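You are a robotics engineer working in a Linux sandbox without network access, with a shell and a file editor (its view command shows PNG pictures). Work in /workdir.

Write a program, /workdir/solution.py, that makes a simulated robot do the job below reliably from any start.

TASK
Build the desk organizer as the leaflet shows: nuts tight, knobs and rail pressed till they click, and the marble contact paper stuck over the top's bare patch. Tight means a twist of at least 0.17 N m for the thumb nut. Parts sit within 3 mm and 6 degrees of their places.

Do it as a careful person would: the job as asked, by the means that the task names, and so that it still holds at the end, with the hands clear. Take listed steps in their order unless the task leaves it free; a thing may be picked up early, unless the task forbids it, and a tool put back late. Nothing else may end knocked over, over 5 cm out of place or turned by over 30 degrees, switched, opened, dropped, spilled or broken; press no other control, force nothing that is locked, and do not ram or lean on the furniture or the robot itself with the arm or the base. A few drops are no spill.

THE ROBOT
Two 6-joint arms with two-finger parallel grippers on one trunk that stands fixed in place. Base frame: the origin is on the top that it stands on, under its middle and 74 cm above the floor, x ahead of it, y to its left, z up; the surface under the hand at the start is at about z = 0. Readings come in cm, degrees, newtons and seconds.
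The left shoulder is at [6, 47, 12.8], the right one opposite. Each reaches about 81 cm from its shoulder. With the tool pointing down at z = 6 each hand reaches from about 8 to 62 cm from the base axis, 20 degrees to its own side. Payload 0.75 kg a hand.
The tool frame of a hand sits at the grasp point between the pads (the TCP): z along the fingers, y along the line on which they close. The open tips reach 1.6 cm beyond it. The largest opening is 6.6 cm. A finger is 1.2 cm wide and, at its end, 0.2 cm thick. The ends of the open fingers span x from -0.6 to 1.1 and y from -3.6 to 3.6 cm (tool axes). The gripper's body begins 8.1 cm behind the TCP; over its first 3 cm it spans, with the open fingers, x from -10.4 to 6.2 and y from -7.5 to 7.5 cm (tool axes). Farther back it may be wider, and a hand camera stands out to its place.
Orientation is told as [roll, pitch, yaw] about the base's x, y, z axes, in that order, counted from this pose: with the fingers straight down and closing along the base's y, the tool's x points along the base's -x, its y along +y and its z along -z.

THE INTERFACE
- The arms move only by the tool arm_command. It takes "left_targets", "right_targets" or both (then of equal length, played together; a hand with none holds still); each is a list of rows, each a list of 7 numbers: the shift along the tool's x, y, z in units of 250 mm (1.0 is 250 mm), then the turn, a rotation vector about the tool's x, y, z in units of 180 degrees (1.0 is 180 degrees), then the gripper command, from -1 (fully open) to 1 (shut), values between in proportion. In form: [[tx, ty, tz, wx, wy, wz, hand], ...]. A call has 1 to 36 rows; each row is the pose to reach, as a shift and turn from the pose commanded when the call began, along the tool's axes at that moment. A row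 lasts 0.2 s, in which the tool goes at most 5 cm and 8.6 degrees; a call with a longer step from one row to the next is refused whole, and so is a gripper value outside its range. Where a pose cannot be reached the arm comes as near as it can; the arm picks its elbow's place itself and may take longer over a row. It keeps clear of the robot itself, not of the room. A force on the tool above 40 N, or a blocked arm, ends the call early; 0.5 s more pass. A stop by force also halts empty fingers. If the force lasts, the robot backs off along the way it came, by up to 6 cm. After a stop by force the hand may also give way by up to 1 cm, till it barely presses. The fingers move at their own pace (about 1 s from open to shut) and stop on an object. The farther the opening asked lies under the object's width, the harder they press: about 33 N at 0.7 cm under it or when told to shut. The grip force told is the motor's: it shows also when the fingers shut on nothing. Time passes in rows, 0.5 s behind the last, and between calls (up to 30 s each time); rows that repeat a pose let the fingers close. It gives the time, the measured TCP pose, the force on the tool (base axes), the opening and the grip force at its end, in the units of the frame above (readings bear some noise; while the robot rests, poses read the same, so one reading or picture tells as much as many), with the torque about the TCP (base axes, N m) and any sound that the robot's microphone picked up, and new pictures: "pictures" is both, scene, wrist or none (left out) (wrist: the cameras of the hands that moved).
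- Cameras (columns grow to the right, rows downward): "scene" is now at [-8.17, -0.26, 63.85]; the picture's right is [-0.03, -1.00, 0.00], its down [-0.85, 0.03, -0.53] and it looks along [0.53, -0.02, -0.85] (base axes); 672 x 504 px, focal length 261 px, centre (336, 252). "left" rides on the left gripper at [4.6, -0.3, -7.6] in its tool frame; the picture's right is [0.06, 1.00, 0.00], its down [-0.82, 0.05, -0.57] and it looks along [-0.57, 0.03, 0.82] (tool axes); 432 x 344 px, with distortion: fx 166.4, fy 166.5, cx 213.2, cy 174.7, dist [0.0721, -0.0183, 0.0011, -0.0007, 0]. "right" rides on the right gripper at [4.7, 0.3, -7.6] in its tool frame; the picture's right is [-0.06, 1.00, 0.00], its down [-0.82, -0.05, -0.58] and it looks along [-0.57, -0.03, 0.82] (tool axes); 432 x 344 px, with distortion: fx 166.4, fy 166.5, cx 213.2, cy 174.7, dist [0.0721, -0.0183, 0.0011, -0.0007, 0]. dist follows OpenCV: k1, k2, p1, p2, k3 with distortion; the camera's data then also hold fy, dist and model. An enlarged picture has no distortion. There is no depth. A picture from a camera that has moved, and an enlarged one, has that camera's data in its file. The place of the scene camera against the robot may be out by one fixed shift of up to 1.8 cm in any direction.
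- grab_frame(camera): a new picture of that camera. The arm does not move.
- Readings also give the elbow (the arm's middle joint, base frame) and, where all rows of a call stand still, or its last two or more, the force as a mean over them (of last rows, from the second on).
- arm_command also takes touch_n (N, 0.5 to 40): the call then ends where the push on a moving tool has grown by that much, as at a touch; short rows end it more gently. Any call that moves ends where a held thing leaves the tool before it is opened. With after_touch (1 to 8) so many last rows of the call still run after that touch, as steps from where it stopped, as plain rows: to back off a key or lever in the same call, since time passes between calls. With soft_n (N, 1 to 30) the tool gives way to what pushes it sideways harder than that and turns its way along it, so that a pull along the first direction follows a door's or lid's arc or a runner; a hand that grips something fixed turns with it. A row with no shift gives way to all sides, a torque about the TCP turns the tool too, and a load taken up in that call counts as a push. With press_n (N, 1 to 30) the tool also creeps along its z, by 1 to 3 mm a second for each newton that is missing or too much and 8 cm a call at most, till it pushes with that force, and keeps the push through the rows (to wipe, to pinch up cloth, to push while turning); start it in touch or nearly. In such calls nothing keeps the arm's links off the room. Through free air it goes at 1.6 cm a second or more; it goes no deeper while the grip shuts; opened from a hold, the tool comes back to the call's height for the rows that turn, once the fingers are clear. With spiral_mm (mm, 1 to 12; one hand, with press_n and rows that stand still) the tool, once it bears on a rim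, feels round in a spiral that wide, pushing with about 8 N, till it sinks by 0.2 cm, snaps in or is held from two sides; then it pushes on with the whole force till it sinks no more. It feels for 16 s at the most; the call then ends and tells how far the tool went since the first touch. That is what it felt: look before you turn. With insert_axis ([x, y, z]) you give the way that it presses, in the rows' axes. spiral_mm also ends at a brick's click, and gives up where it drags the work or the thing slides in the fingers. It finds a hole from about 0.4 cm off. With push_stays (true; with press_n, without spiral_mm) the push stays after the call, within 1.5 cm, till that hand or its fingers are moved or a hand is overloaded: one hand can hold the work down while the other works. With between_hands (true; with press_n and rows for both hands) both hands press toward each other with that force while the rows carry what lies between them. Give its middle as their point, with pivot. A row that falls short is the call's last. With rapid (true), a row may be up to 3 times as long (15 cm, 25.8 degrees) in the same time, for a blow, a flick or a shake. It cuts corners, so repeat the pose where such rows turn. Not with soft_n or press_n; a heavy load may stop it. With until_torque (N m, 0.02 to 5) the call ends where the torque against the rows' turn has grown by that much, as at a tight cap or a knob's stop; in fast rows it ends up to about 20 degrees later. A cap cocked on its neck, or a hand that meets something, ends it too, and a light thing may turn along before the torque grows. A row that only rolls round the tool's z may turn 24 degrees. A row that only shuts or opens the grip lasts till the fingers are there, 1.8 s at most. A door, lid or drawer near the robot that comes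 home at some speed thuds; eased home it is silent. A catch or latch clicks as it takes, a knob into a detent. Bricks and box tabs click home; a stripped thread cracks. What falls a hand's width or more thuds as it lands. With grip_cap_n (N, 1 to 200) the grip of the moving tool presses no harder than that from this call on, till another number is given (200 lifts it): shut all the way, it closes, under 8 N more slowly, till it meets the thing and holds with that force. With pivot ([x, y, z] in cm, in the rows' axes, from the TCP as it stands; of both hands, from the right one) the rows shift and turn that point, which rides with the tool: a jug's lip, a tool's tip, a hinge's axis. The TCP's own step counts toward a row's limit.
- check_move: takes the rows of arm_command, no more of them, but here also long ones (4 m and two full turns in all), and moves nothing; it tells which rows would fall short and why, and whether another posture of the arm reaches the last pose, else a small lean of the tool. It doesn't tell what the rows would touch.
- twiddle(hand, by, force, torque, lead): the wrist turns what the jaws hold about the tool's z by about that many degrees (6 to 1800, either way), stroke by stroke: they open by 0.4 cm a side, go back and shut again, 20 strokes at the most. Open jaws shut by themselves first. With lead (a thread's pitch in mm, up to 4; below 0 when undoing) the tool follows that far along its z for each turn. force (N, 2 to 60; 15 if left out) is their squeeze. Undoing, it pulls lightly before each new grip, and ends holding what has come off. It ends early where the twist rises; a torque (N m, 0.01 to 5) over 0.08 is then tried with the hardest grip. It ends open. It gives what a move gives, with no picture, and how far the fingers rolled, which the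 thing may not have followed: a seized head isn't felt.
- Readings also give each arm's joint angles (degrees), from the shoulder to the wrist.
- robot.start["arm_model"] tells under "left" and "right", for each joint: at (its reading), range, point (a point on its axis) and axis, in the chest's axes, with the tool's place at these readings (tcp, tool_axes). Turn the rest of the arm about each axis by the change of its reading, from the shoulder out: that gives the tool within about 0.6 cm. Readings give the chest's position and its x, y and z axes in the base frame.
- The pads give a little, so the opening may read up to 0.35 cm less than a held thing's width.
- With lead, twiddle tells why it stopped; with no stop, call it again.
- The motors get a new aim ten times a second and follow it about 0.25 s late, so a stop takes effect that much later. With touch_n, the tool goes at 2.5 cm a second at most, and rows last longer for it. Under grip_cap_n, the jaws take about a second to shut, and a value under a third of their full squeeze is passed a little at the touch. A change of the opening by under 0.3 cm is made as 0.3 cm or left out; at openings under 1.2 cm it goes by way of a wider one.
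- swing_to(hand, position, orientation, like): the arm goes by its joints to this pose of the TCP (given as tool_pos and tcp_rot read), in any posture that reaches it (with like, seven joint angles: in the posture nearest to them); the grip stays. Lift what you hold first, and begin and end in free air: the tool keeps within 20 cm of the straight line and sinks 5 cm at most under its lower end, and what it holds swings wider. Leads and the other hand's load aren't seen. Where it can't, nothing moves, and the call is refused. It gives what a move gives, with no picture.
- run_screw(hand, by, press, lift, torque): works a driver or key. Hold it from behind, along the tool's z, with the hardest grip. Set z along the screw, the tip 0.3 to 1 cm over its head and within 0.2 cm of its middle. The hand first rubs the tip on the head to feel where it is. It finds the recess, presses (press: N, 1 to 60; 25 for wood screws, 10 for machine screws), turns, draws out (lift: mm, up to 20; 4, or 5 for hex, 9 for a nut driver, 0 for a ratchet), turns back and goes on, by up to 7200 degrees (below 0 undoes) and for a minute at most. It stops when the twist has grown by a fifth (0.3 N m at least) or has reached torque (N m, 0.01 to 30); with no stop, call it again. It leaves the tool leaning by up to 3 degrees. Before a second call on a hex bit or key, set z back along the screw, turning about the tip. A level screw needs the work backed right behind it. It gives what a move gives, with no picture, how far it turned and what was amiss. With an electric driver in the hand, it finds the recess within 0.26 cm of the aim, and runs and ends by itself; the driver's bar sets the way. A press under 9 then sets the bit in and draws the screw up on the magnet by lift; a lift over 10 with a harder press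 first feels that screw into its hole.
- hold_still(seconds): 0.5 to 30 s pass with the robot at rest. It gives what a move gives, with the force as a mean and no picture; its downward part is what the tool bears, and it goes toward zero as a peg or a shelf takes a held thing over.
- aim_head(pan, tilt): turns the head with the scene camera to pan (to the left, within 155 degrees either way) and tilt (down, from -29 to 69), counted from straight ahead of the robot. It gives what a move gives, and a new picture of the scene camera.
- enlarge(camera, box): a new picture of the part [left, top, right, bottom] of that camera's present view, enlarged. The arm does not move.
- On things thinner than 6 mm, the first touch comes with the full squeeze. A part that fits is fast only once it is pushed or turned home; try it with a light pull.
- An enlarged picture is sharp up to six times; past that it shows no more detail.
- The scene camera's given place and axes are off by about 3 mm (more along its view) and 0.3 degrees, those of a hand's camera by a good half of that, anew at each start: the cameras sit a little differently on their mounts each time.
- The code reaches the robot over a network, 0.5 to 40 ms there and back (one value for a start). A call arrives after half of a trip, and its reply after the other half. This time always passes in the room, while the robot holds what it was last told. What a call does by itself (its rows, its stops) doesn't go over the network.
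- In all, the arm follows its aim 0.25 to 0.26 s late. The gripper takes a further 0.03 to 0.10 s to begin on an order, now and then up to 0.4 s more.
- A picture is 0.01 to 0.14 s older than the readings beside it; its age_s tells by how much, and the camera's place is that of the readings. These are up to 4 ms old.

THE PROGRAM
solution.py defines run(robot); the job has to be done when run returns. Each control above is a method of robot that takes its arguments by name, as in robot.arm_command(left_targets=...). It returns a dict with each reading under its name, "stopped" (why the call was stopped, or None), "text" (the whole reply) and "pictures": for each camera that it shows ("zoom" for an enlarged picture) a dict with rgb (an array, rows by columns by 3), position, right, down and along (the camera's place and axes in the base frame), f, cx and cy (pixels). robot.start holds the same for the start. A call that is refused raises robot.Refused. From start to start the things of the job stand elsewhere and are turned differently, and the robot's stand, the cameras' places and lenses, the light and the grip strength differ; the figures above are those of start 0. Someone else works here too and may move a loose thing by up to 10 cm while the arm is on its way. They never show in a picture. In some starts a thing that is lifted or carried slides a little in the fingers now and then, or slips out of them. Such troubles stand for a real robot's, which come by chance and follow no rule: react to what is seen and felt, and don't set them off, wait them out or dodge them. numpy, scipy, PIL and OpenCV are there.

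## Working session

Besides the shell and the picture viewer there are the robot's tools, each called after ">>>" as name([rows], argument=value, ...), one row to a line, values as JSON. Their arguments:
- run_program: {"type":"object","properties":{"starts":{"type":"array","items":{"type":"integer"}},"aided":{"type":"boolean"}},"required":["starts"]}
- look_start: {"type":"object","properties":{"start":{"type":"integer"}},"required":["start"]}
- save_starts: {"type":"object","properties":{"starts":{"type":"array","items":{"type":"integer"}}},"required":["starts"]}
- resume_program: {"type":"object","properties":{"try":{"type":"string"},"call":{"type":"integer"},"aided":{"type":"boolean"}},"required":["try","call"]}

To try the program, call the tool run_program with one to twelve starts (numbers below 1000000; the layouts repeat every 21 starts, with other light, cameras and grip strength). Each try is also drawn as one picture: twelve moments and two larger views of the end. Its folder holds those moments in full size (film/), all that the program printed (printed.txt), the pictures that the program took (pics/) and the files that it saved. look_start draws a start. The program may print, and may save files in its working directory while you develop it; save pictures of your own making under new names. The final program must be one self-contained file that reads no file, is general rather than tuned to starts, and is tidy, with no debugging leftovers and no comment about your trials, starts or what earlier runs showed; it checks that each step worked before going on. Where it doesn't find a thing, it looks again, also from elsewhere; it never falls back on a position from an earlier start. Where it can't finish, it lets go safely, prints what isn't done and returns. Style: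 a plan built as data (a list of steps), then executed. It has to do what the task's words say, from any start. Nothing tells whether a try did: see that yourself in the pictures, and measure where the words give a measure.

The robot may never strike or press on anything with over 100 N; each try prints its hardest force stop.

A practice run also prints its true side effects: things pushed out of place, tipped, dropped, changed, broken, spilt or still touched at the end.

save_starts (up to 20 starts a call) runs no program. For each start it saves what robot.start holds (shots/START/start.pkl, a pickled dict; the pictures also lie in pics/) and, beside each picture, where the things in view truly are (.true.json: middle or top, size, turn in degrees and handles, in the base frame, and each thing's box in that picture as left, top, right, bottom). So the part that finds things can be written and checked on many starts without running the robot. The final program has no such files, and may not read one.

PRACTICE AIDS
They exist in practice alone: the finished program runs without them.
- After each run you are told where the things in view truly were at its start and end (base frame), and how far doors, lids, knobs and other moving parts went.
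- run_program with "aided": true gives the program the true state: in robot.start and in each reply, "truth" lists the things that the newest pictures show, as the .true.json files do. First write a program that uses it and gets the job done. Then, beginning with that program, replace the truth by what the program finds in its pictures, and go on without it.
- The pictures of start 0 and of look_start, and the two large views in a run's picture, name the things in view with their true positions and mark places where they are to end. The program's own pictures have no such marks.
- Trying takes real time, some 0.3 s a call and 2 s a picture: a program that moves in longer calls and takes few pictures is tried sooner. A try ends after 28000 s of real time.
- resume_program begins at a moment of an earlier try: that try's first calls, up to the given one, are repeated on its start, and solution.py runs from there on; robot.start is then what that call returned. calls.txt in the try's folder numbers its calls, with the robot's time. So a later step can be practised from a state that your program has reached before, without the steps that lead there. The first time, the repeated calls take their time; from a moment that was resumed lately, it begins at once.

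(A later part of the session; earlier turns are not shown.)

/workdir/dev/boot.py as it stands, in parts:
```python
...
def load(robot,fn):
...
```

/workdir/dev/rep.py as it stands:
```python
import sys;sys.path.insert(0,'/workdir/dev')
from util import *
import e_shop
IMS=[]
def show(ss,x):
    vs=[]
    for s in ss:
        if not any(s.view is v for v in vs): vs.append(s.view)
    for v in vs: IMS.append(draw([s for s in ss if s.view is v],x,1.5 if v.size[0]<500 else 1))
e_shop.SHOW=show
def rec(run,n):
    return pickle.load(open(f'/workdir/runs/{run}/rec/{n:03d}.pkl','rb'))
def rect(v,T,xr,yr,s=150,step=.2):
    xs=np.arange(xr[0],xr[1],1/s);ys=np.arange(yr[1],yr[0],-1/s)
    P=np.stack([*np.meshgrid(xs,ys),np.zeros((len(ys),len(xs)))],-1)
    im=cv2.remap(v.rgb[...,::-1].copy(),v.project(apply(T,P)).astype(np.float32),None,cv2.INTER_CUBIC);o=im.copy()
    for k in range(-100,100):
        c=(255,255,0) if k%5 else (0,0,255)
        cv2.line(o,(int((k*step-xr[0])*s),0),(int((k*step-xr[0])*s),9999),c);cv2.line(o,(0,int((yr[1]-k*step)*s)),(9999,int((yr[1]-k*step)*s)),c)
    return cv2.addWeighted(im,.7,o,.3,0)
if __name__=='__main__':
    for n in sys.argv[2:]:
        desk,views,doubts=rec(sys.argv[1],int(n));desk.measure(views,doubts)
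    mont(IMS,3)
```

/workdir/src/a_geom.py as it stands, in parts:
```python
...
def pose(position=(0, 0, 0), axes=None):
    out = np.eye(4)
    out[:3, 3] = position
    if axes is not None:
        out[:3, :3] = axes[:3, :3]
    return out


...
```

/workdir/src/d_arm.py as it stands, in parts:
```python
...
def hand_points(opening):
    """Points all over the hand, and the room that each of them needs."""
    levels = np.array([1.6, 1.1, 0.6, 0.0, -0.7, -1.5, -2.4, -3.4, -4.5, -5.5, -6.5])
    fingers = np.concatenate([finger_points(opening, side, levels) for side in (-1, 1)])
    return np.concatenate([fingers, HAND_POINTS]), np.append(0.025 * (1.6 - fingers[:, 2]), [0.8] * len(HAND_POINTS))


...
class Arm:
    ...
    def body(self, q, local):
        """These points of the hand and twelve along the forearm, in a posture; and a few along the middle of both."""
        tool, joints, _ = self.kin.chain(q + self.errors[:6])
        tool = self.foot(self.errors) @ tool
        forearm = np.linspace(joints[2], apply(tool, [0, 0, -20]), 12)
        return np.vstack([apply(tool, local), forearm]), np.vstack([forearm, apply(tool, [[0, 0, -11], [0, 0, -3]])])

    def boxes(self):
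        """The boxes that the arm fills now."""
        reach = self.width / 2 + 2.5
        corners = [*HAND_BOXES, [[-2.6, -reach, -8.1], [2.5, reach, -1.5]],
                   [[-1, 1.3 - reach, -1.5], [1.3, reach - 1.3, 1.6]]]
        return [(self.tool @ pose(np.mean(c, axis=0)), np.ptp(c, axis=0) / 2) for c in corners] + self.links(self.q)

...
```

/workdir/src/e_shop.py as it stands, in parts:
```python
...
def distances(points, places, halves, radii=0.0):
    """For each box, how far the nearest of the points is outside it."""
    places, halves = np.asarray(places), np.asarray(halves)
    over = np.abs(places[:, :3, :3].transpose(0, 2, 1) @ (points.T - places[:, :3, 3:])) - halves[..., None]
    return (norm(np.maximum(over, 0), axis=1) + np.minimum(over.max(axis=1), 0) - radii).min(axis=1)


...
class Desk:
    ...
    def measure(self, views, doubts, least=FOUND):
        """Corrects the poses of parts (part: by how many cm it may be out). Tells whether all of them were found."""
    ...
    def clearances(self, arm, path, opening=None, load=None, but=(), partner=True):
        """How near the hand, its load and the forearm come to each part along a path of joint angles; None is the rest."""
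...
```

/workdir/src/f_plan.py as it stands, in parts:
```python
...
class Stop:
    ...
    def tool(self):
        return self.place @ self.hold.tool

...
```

View /workdir/m.png

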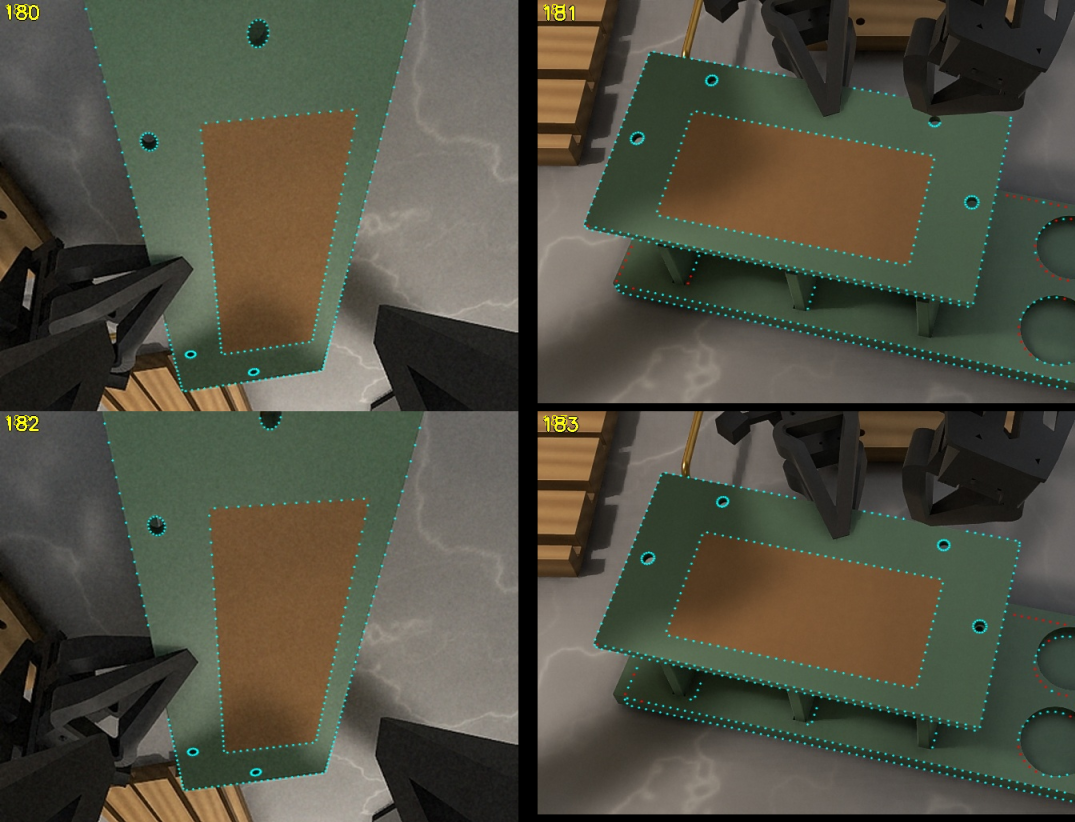

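```bash
cd /workdir; grep -A3 '^errors' runs/044_start9/notes.txt | sed 's/  */ /g;s/\[ /[/g;s/ \]/]/g;s/\b0\./\./g' | grep -v fit | cut -c1-230;  awk '/^####/{p=($0~/set out/)} p' runs/044_start9/notes.txt | grep -v fit | head -14 | sed 's/  */ /g;s/\[ /[/g;s/ \]/]/g;s/\b0\./\./g' | cut -c1-130; grep -E 'measure base|^####' runs/044_start9/notes.txt | sed 's/  */ /g;s/\[ /[/g;s/ \]/]/g;s/\b0\./\./g' | cut -c1-80 | sed -n '22,42p'; grep '^cal' runs/044_start9/notes.txt | tail -1
```

```text
errors [. . . . . . . . . . . . . . . . .] [. . . . . . . . . . . . . . . . .] [-.01 -.01 .11 .11 -.13 -.]
 measure leaflet .99 [484] [.19 -.1 -.04 -. -. -.11]
 tried leaflet .74 [80.1 3.84 2.] [('leaflet', .99)]
--
errors [-.1 -.23 .05 .5 2.28 -2.05 -.05 .17 -.09 -.06 .12 .11 -.03 -.03 -.01 -.06 .01] [-.74 -.5 .47 2.72 1.95 .68 .02 -.12 .02 .08 .17 .07 .08 .02 -.05 .19 .11] [.45 -.82 .11 .1 -.13 -.05]
 measure base .99 [566] [-. -. -. -. . .01]

#### 1 set out the base call 78 t 105.3 real 227 cpu 52
 measure base .99 [566] [. -.01 -. -. . .01]
 measure drawer .94 [263] [-.06 .03 -.02 -.01 -. -.08]
 measure drawer .95 [263] [-.05 .03 -.01 . -. -.18]
 measure short cup .94 [136] [-. .01 -. -. -. .]
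 measure tall cup .97 [166] [-. . -. -. . .]
 measure nut .97 [100] [.01 -.01 . -. -. -.]
 measure nut .94 [100] [-. -. . . -. -.]
 measure rail .96 [235] [-. . -. . -. -.01]
 measure knob .96 [131] [.01 -. -. -. -. .]
 measure knob .91 [130] [-.01 -. -. . -. .]
trial [24.2 3.68] -105.76 [1.02 2.33 1.45 .22 1.57 .11 1.85 1.32 .05]
 measure base .99 [566] [-. . -. -. . -.01]
 TRUE base [25. 3.5 4.2] yaw -106 tilt 0 [.0, 8.4]
 measure base .99 [131, 135] [.02 .03 -.01 . . -.01]
 measure base .73 [108, 135] [-.19 -.12 .01 -. -. -.68]
 measure base .99 [357] [.4 -.11 .01 -. -. 1.56]
#### 5 fit the back panel call 202 t 243.7 real 434 cpu 63
 measure base .99 [453] [.01 -.01 . . -. -.01]
 measure base .92 [74, 109] [-.02 . . . -. .08]
 measure base .93 [60, 83] [.03 -.01 . . . -.07]
 measure base .9 [81, 57] [-.02 .09 -. . . .5]
 measure base .98 [190] [.14 .28 -. . . .37]
 measure base .99 [214, 335] [.01 . . . . -.02]
 measure base .99 [373] [-.03 .01 . -. . -.01]
 measure base .99 [214] [.01 -.01 . . . .04]
 measure base .99 [216, 335] [-. -.01 .01 . . .01]
#### 6 lay the top on call 260 t 319.6 real 544 cpu 69
 measure base .99 [371] [-.14 -.02 .04 . -. -.]
 measure base .81 [0, 177] [-.07 .02 .01 . . -.12]
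 measure base .85 [0, 179] [-.37 -.15 . . . -.2]
 measure base .48 [121] [-.56 .03 -. -. -. 1.14]
 measure base .46 [107, 109] [.32 -.43 -. -. -. .68]
 measure base .48 [105, 110] [.26 -.52 -. . -. .71]
 measure base .4 [163, 144] [-.75 -.2 .01 -. . -.78]
cal right 1.0 [0.3 1.2 0.8 0.9 0.5 1.9 2.  0.9 1.2 2.4 1.8 2.9 1.2 1.2 1.1]
```

```bash
cd /workdir; for r in 0 1 9 10; do echo == $r; awk '/^####/{k=$2;n=0} /measure (drawer)/{if(k>0&&n++==0)print k,$0} /posture/{print}' runs/044_start$r/notes.txt | sed 's/  */ /g;s/\[ /[/g;s/ \]/]/g;s/\b0\./\./g' | cut -c1-90; done; grep -E '^(23[3-9]|24[0-2]) ' runs/044_start9/log.txt | cut -c1-100; ls runs/044_start9/pics | grep json | sed -n '1p;60p;$p'; python3 - <<'E'
import json,glob
for f in sorted(glob.glob('/workdir/runs/044_start9/pics/*zoom*.json'))[::22]:
    if 'true' in f: continue
    d=json.load(open(f)); print(f[-16:],d['position'],d['along'],d['right'])
E
```

```text
== 0
1 measure drawer .97 [263] [-.03 .01 -.01 -.01 . -.37]
2 measure drawer .96 [263] [-.03 .01 -.01 -.01 . -.38]
3 measure drawer .95 [263] [-.03 .01 -.01 -.01 . -.36]
4 measure drawer .97 [263] [-.03 .01 -.01 -.01 . -.38]
5 measure drawer .96 [263] [-.03 .01 -.01 -.01 . -.37]
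== 1
1 measure drawer .98 [306] [-.04 -. -.01 -. -. .19]
2 measure drawer .98 [306] [-.04 -. -.01 -.01 -. .19]
3 measure drawer .98 [306] [-.04 -. -.01 -.01 -. .22]
4 measure drawer .98 [306] [-.04 -. -.01 -. -. .2]
5 measure drawer .98 [306] [-.04 -. -.01 -.01 -. .2]
== 9
1 measure drawer .94 [263] [-.06 .03 -.02 -.01 -. -.08]
2 measure drawer .95 [263] [-.06 .03 -.02 -.01 -. -.05]
3 measure drawer .96 [263] [-.06 .03 -.02 -.01 -. -.06]
4 measure drawer .96 [263] [-.06 .03 -.02 -.01 -. -.07]
5 measure drawer .98 [263] [-.06 .03 -.02 -.01 -. -.06]
posture missed [-16.63 -27.06 99.99 -1.16 103.61 1.89] [-20. -25. 92. . 110. .]
6 measure drawer .97 [263] [.12 -.3 -.01 -. -. .38]
== 10
posture missed [70.59 51.2 24.77 -11.3 108.7 -67.92] [70.52 48.42 31.09 -11.22 105.43 -67.
1 measure drawer .95 [304] [-.13 .04 -. -. . -.03]
2 measure drawer .95 [304] [-.13 .05 -. -. . .]
3 measure drawer .95 [304] [-.14 .05 -. -. . -.11]
4 measure drawer .95 [304] [-.13 .04 -. -. . -.04]
5 measure drawer .94 [304] [-.13 .04 -. -. . -.04]
233 t278.6 arm_command {'left_targets': 2}  left joints allow a turn about the tool's z of: [130.0, 
234 t279.8 arm_command {'left_targets': 3}  left joints allow a turn about the tool's z of: [130.0, 
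235 t280.7 arm_command {'left_targets': 2}  left joints allow a turn about the tool's z of: [130.0, 
236 t281.4 arm_command {'left_targets': 1}  left hand out of reach, approached as far as the arm can
237 t281.4 enlarge {'camera': 'left', 'box': [0, 0, 432, 344]}  
238 t281.4 enlarge {'camera': 'right', 'box': [101, 13, 288, 163]}  
239 t282.8 arm_command {'left_targets': 2}  left joints allow a turn about the tool's z of: [130.0, 
240 t283.5 arm_command {'left_targets': 3}  left hand out of reach, approached as far as the arm can
241 t290.5 arm_command {'right_targets': 31}  right joints allow a turn about the tool's z of: [170.
242 t294.8 arm_command {'left_targets': 19}  left joints allow a turn about the tool's z of: [170.0,
000_left.json
079_zoom.json
453_scene.json
cs/004_zoom.json [-7.75, -0.02, 64.29] [0.5743, -0.0013, -0.8186] [-0.0023, -1.0, 0.0]
cs/028_zoom.json [-7.75, -0.02, 64.29] [0.5743, -0.0013, -0.8186] [-0.0023, -1.0, 0.0]
cs/053_zoom.json [-7.75, -0.02, 64.29] [0.5743, -0.0013, -0.8186] [-0.0023, -1.0, 0.0]
cs/099_zoom.json [-7.75, -0.02, 64.29] [0.5743, -0.0013, -0.8186] [-0.0023, -1.0, 0.0]
cs/172_zoom.json [20.12, 7.43, 13.5] [0.594, -0.1388, -0.7925] [0.1615, 0.9855, -0.0516]
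cs/245_zoom.json [33.48, 5.08, 15.81] [-0.3135, -0.5781, -0.7534] [0.9485, -0.1525, -0.2777]
cs/305_zoom.json [22.74, -6.8, 29.0] [0.1957, 0.8368, -0.5113] [-0.9777, 0.2068, -0.0359]
cs/348_zoom.json [-7.75, -0.02, 64.29] [0.5743, -0.0013, -0.8186] [-0.0022, -1.0, 0.0]
cs/374_zoom.json [-7.75, -0.02, 64.29] [0.5743, -0.0013, -0.8186] [-0.0023, -1.0, 0.0]
cs/402_zoom.json [-7.75, -0.02, 64.29] [0.5743, -0.0013, -0.8186] [-0.0023, -1.0, 0.0]
cs/430_zoom.json [-7.75, -0.02, 64.29] [0.5743, -0.0013, -0.8186] [-0.0023, -1.0, 0.0]
```

```bash
cd /workdir; grep -E '^(236|240|24[1-4]) ' runs/044_start9/log.txt | cut -c1-330; grep -c 'out of reach' runs/044_start*/log.txt; cd dev; python3 - <<'E'
from rep import *
import glob
for n in (130,140,147,150,156,160,168,169):
    try: d,v,_=rec('044_start9',n)
    except: continue
    print(n,d.scene_errors.round(2),v[-1].pose[:3,3].round(2),v[-1].f,v[-1].centre,[p.kind for p in _])
E
grep -n 'aim_head' ../runs/044_start9/log.txt | cut -c1-100; grep -B3 -A1 'measure drawer' ../runs/044_start9/notes.txt | grep fit | tail -32 | head -14 | tr '\n' ' '
```

```text
236 t281.4 arm_command {'left_targets': 1}  left hand out of reach, approached as far as the arm can: row 1 (row 1: the arm would meet the other arm; short by 0.5 cm and 1.0 degrees) | left joints allow a turn about the tool's z of: [130.0, -210.0]
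240 t283.5 arm_command {'left_targets': 3}  left hand out of reach, approached as far as the arm can: row 1 (row 1: the arm would meet the other arm; short by 1.5 cm and 1.0 degrees) | left joints allow a turn about the tool's z of: [130.0, -210.0]
241 t290.5 arm_command {'right_targets': 31}  right joints allow a turn about the tool's z of: [170.0, -170.0]
242 t294.8 arm_command {'left_targets': 19}  left joints allow a turn about the tool's z of: [170.0, -170.0]
243 t295.7 swing_to {'hand': 'left', 'position': [26.1, 54.3, 34.7], 'orientation': [0.0, -3.8, 20.0], 'like': [-20.0, -25.0, 0.0, 92.0, 0.0, 110.0, 0.0]}  
244 t295.7 enlarge {'camera': 'scene', 'box': [241, 225, 371, 322]}  
runs/044_start0/log.txt:0
runs/044_start1/log.txt:0
runs/044_start10/log.txt:0
runs/044_start9/log.txt:2
140 [ 0.45 -0.82  0.11  0.1  -0.13 -0.05] [-7.3  -0.84 64.41] 1718.8 [562.2 388.1] ['knob']
150 [ 0.45 -0.82  0.11  0.1  -0.13 -0.05] [-7.3  -0.84 64.41] 1626.3 [490.6 140.4] ['base', 'back']
156 [ 0.45 -0.82  0.11  0.1  -0.13 -0.05] [-7.3  -0.84 64.41] 1332.5 [-291.3  435.7] ['drawer']
160 [ 0.45 -0.82  0.11  0.1  -0.13 -0.05] [-7.3  -0.84 64.41] 1297.0 [-309.7   66. ] ['nut']
168 [ 0.45 -0.82  0.11  0.1  -0.13 -0.05] [-7.3  -0.84 64.41] 1236.4 [427.9  47.1] ['base']
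169 [ 0.45 -0.82  0.11  0.1  -0.13 -0.05] [-7.3  -0.84 64.41] 1332.5 [-291.3  435.7] ['drawer']
3:3 t5.3 aim_head {'pan': 0, 'tilt': 55}  
  [fit 113 call 159]   [fit 114 call 160]   [fit 115 call 160]   [fit 116 call 161]   [fit 132 call 203]   [fit 133 call 204]   [fit 134 call 204]   [fit 135 call 205]   [fit 154 call 250]   [fit 155 call 251]   [fit 156 call 251]   [fit 157 call 252]   [fit 168 call 261]   [fit 169 call 262] 
```

```bash
cd /workdir/dev; python3 - <<'E' 2>&1 | cut -c1-150
from rep import *
ims=[]
for n in (133,155,156,169,170):
    d,v,p=rec('044_start9',n); print(n,[(q.kind,q.pose[:3,3].round(2)) for q in p],v[0].centre); d.measure(v,p)
d,v,p=rec('044_start9',148)
for a in d.arms: print(a.q.round(),a.tool[:3,3].round(1),d.clearances(a,[a.q])[None])
E
grep -E '^(25[2-9]|26[01]) ' ../runs/044_start9/log.txt | cut -c1-120
```

```text
133 [('drawer', array([ 39.69, -44.36,   4.81]))] [-291.3  435.7]
  measure drawer 0.98 [263] [-0.06  0.03 -0.02 -0.01 -0.   -0.06]
155 [('drawer', array([ 39.69, -44.36,   4.81]))] [-291.3  435.7]
  measure drawer 0.97 [263] [-0.05  0.02 -0.02 -0.01  0.   -0.03]
156 [('drawer', array([ 58.4 , -30.02,   4.83]))] [-291.3  435.7]
  measure drawer 0.96 [263] [-0.02  0.01 -0.01  0.   -0.   -0.13]
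169 [('drawer', array([ 39.69, -44.36,   4.81]))] [-291.3  435.7]
  measure drawer 0.97 [263] [ 0.12 -0.3  -0.01 -0.   -0.    0.38]
170 [('drawer', array([ 58.4 , -30.02,   4.83]))] [-291.3  435.7]
  measure drawer 0.97 [263] [ 0.43 -0.24 -0.   -0.   -0.   -0.32]
[ 63.  34.  71.  -1.  73. -38.] [28.7  1.9  6.4] -1.8375948974910392
[ 86.  22.  81. -41.  63.  78.] [21.4  2.6 16.1] -0.49465925676161304
252 t307.1 enlarge {'camera': 'scene', 'box': [411, 236, 574, 358]}  
253 t307.1 enlarge {'camera': 'scene', 'box': [233, 181, 356, 273]}  
254 t307.1 enlarge {'camera': 'scene', 'box': [239, 225, 369, 323]}  
255 t314.2 arm_command {'left_targets': 25}  left joints allow a turn about the tool's z of: [60.0, -280.0]
256 t314.2 enlarge {'camera': 'left', 'box': [71, 0, 300, 182]}  
257 t319.6 arm_command {'left_targets': 24}  left joints allow a turn about the tool's z of: [170.0, -170.0]
258 t319.6 enlarge {'camera': 'scene', 'box': [201, 223, 423, 389]}  
259 t319.6 grab_frame {'camera': 'scene'}  taken
260 t319.6 grab_frame {'camera': 'scene'}  taken
261 t319.6 enlarge {'camera': 'scene', 'box': [227, 240, 398, 368]}  
```

```bash
cd /workdir/dev; python3 - <<'E' 2>&1 | cut -c1-250
from rep import *
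import json,glob
for f in sorted(glob.glob('/workdir/runs/044_start9/pics/2[6-9]*.json')):
    if 'true' in f: continue
    d=json.load(open(f))
    if d['position'][2]>60: print(f[-15:-5],d['position'],d['along'],d['right'],d['f'],d['cx'],d['cy'])
E
python3 - <<'E'
import sys;sys.path.insert(0,'/workdir/dev')
from rep import *
a=rec('044_start9',155)[1][0];b=rec('044_start9',169)[1][0]
print(a.pose,b.pose,a.f,b.f)
cv2.imwrite('/workdir/m.png',np.hstack([a.rgb[...,::-1],np.uint8(np.clip(128+2*(a.rgb.astype(int)-b.rgb),0,255))]))
E
```

```text
s/273_zoom [-7.75, -0.02, 64.29] [0.5743, -0.0013, -0.8186] [-0.0023, -1.0, 0.0] 1626.3 491.1 140.9
s/278_zoom [-7.75, -0.02, 64.29] [0.5743, -0.0013, -0.8186] [-0.0022, -1.0, 0.0] 952.3 408.6 88.5
/279_scene [-7.75, -0.02, 64.29] [0.5743, -0.0013, -0.8186] [-0.0022, -1.0, 0.0] 314.6 336.0 252.0
s/280_zoom [-7.75, -0.02, 64.29] [0.5743, -0.0013, -0.8186] [-0.0022, -1.0, 0.0] 1236.4 428.4 47.6
s/281_zoom [-7.75, -0.02, 64.29] [0.5743, -0.0013, -0.8186] [-0.0023, -1.0, 0.0] 1332.5 -290.8 436.2
s/282_zoom [-7.75, -0.02, 64.29] [0.5743, -0.0013, -0.8186] [-0.0023, -1.0, 0.0] 1297.0 -309.2 66.5
s/283_zoom [-7.75, -0.02, 64.29] [0.5743, -0.0013, -0.8186] [-0.0023, -1.0, 0.0] 1718.8 562.7 388.6
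s/284_zoom [-7.75, -0.02, 64.29] [0.5743, -0.0013, -0.8186] [-0.0023, -1.0, 0.0] 1618.0 500.6 138.9
s/288_zoom [-7.75, -0.02, 64.29] [0.5743, -0.0013, -0.8186] [-0.0022, -1.0, 0.0] 952.3 408.6 88.5
/289_scene [-7.75, -0.02, 64.29] [0.5743, -0.0013, -0.8186] [-0.0022, -1.0, 0.0] 314.6 336.0 252.0
/290_scene [-7.75, -0.02, 64.29] [0.5743, -0.0013, -0.8186] [-0.0022, -1.0, 0.0] 314.6 336.0 252.0
s/291_zoom [-7.75, -0.02, 64.29] [0.5743, -0.0013, -0.8186] [-0.0022, -1.0, 0.0] 1236.4 428.4 47.6
s/292_zoom [-7.75, -0.02, 64.29] [0.5743, -0.0013, -0.8186] [-0.0023, -1.0, 0.0] 1332.5 -290.8 436.2
s/293_zoom [-7.75, -0.02, 64.29] [0.5743, -0.0013, -0.8186] [-0.0023, -1.0, 0.0] 1297.0 -309.2 66.5
s/294_zoom [-7.75, -0.02, 64.29] [0.5743, -0.0013, -0.8186] [-0.0023, -1.0, 0.0] 1718.8 562.7 388.6
s/297_zoom [-7.75, -0.02, 64.29] [0.5743, -0.0013, -0.8186] [-0.0023, -1.0, 0.0] 1742.4 1169.5 504.0
[[-0.003 -0.817  0.576 -7.304]
 [-1.     0.004 -0.    -0.842]
 [-0.002 -0.576 -0.817 64.413]
 [ 0.     0.     0.     1.   ]] [[-0.003 -0.817  0.576 -7.304]
 [-1.     0.004 -0.    -0.842]
 [-0.002 -0.576 -0.817 64.413]
 [ 0.     0.     0.     1.   ]] 1332.5 1332.5
```

View /workdir/m.png

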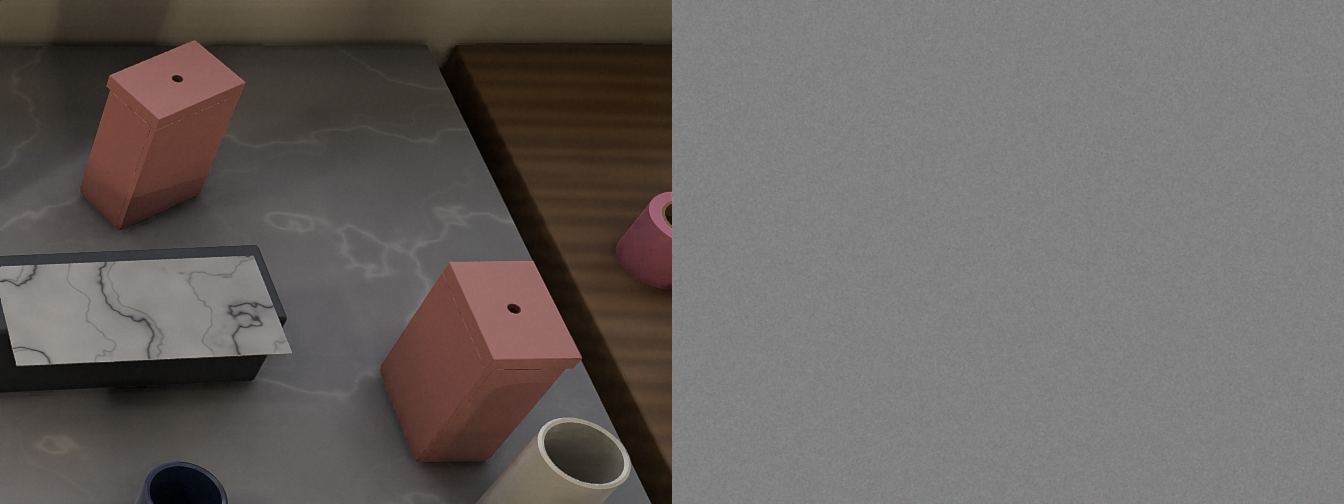

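```bash
cd /workdir/dev; grep -h 'out of reach' ../runs/0[0-4]*/log.txt | sed 's/.*approached as far as the arm can//' | sed 's/rows\? [0-9, -]*//g;s/short by.*//' | sort | uniq -c | sort -rn | head; python3 - <<'E' 2>&1 | cut -c1-200
from rep import *
import glob
for run in ('044_start9','044_start0','044_start1','044_start10'):
  last=None
  for f in sorted(glob.glob(f'/workdir/runs/{run}/rec/*.pkl'))[40:130]:
    d,v,p=pickle.load(open(f,'rb'))
    if d.left.held and np.abs(d.right.q-Arm.REST).max()>5 and (last is None or np.abs(last-d.right.q).max()>2):
        last=d.right.q
        pts=d.right.body(d.right.q,hand_points(6.6)[0])[0][:-12]
        pl,h=zip(*d.left.boxes())
        print(run,f[-7:-4],d.left.held.kind,distances(pts,pl,h).round(1),d.right.tool[:3,3].round(1),d.left.tool[:3,3].round(1))
E
```

```text
      2 : (: the arm would meet the other arm; 
044_start9 087 upright [ 4.8 11.3 10.2  8.6 10.1 14.7 30.   8.8] [23.7 -3.2 16.1] [29.5 12.8  8.3]
044_start9 106 upright [ 5.5 10.6 10.3 11.   8.   9.9 33.9 11. ] [23.  -2.1 16.5] [25.   8.3  8.4]
044_start9 125 upright [ 5.8 10.  11.1 11.4  8.5 10.  36.2 11.5] [20.9 -9.7 16.2] [19.8  1.4  8.3]
044_start0 072 upright [ 4.4 11.7  9.   8.3  9.4 14.2 34.   9.5] [28.4 -6.2 16.6] [28.4 10.3  8.7]
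044_start0 090 upright [ 8.9 13.4 13.3 14.3  9.5 11.2 43.5 18.7] [34.3 -8.  13.7] [32.2  5.   8.4]
044_start0 108 upright [ 9.5 13.5 14.7 15.  10.2 11.4 47.5 21.2] [ 34.5 -15.9  13.6] [28.9 -3.1  8.4]
044_start0 126 back [ 9.5 13.6 14.2 15.   9.9 11.1 13.5 11.9] [25.1  3.5 13.7] [38.4  7.8  9.3]
044_start1 086 upright [ 4.5 11.6  9.2  8.4  9.5 14.3 33.8  9.3] [25.4 -4.7 16.6] [25.6 11.9  8.7]
044_start1 105 upright [ 5.8  9.9 11.4 11.2  8.2 10.  34.  11.6] [27.1 -4.2 16.3] [28.8  6.5  8.5]
044_start1 124 upright [ 3.7 10.5  7.4  8.6  5.6  7.8 34.7  9.9] [ 24.3 -10.9  16.2] [25.9 -1.6  8.6]
044_start1 143 back [ 9.4 13.7 14.  14.9 10.1 11.3 14.5 12.2] [22.4  4.9 13.9] [35.8  8.8  9.2]
044_start10 074 upright [ 4.7 11.8  9.3  8.5  9.7 14.3 33.9  9.6] [26.4 -5.6 16.4] [26.7 11.2  8.8]
044_start10 093 upright [ 5.7  9.7 11.3 11.1  7.9  9.8 33.8 11.4] [28.3 -4.8 16.2] [30.   5.6  8.4]
044_start10 112 upright [ 9.6 12.5 14.9 14.8 10.3 11.5 45.7 19.7] [ 32.6 -15.6  13.6] [27.5 -2.4  8.8]
044_start10 131 back [ 9.4 13.4 14.5 14.9 10.1 11.3 14.5 12.6] [23.6  4.1 13.9] [37.   8.6  9.2]
```

```bash
cd /workdir; awk '/^####/{p=($0~/top/)} p' runs/044_start9/notes.txt | grep -E 'measure top|tried|Trouble:|fit ' | sed -n '19,52p' | sed 's/  */ /g;s/\[ /[/g;s/ \]/]/g;s/\b0\./\./g' | cut -c1-90
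```

```text
 [fit 185 call 296]
 measure top .56 [340, 337] [-.06 .12 .03 -.21 .47 1.64]
 [fit 187 call 296]
 measure top .68 [315, 337] [.62 -.02 .21 -.29 -.66 -2.38]
 [fit 189 call 296]
 measure top .73 [340, 335] [.16 -.72 -.06 -.61 -.47 -1.01]
 [fit 191 call 296]
 measure top .73 [340, 246] [-1.77 1.57 -.04 -.38 .09 -1.33]
 [fit 193 call 306]
 measure top .51 [301] [-.57 -.7 -.03 -.64 .99 -1.21]
 [fit 194 call 309]
 measure top .7 [17] [.55 -.51 . -.33 -.26 .97]
d_arm.Trouble: the top is not to be seen in its place
 [fit 196 call 313]
 [fit 197 call 323]
 [fit 198 call 324]
 [fit 199 call 324]
 [fit 200 call 325]
 [fit 201 call 325]
 [fit 202 call 325]
 [fit 203 call 325]
 [fit 204 call 326]
 [fit 205 call 326]
 [fit 206 call 326]
 [fit 207 call 329]
 measure top .48 [39, 257] [-.22 .68 -.01 .55 .17 -3.13]
 [fit 209 call 332]
 measure top .41 [116, 228] [.66 -.39 .03 .4 .45 -.31]
d_arm.Trouble: the top is not where it was
 [fit 212 call 337]
 [fit 213 call 338]
 [fit 214 call 338]
 [fit 215 call 339]
 [fit 216 call 339]
```

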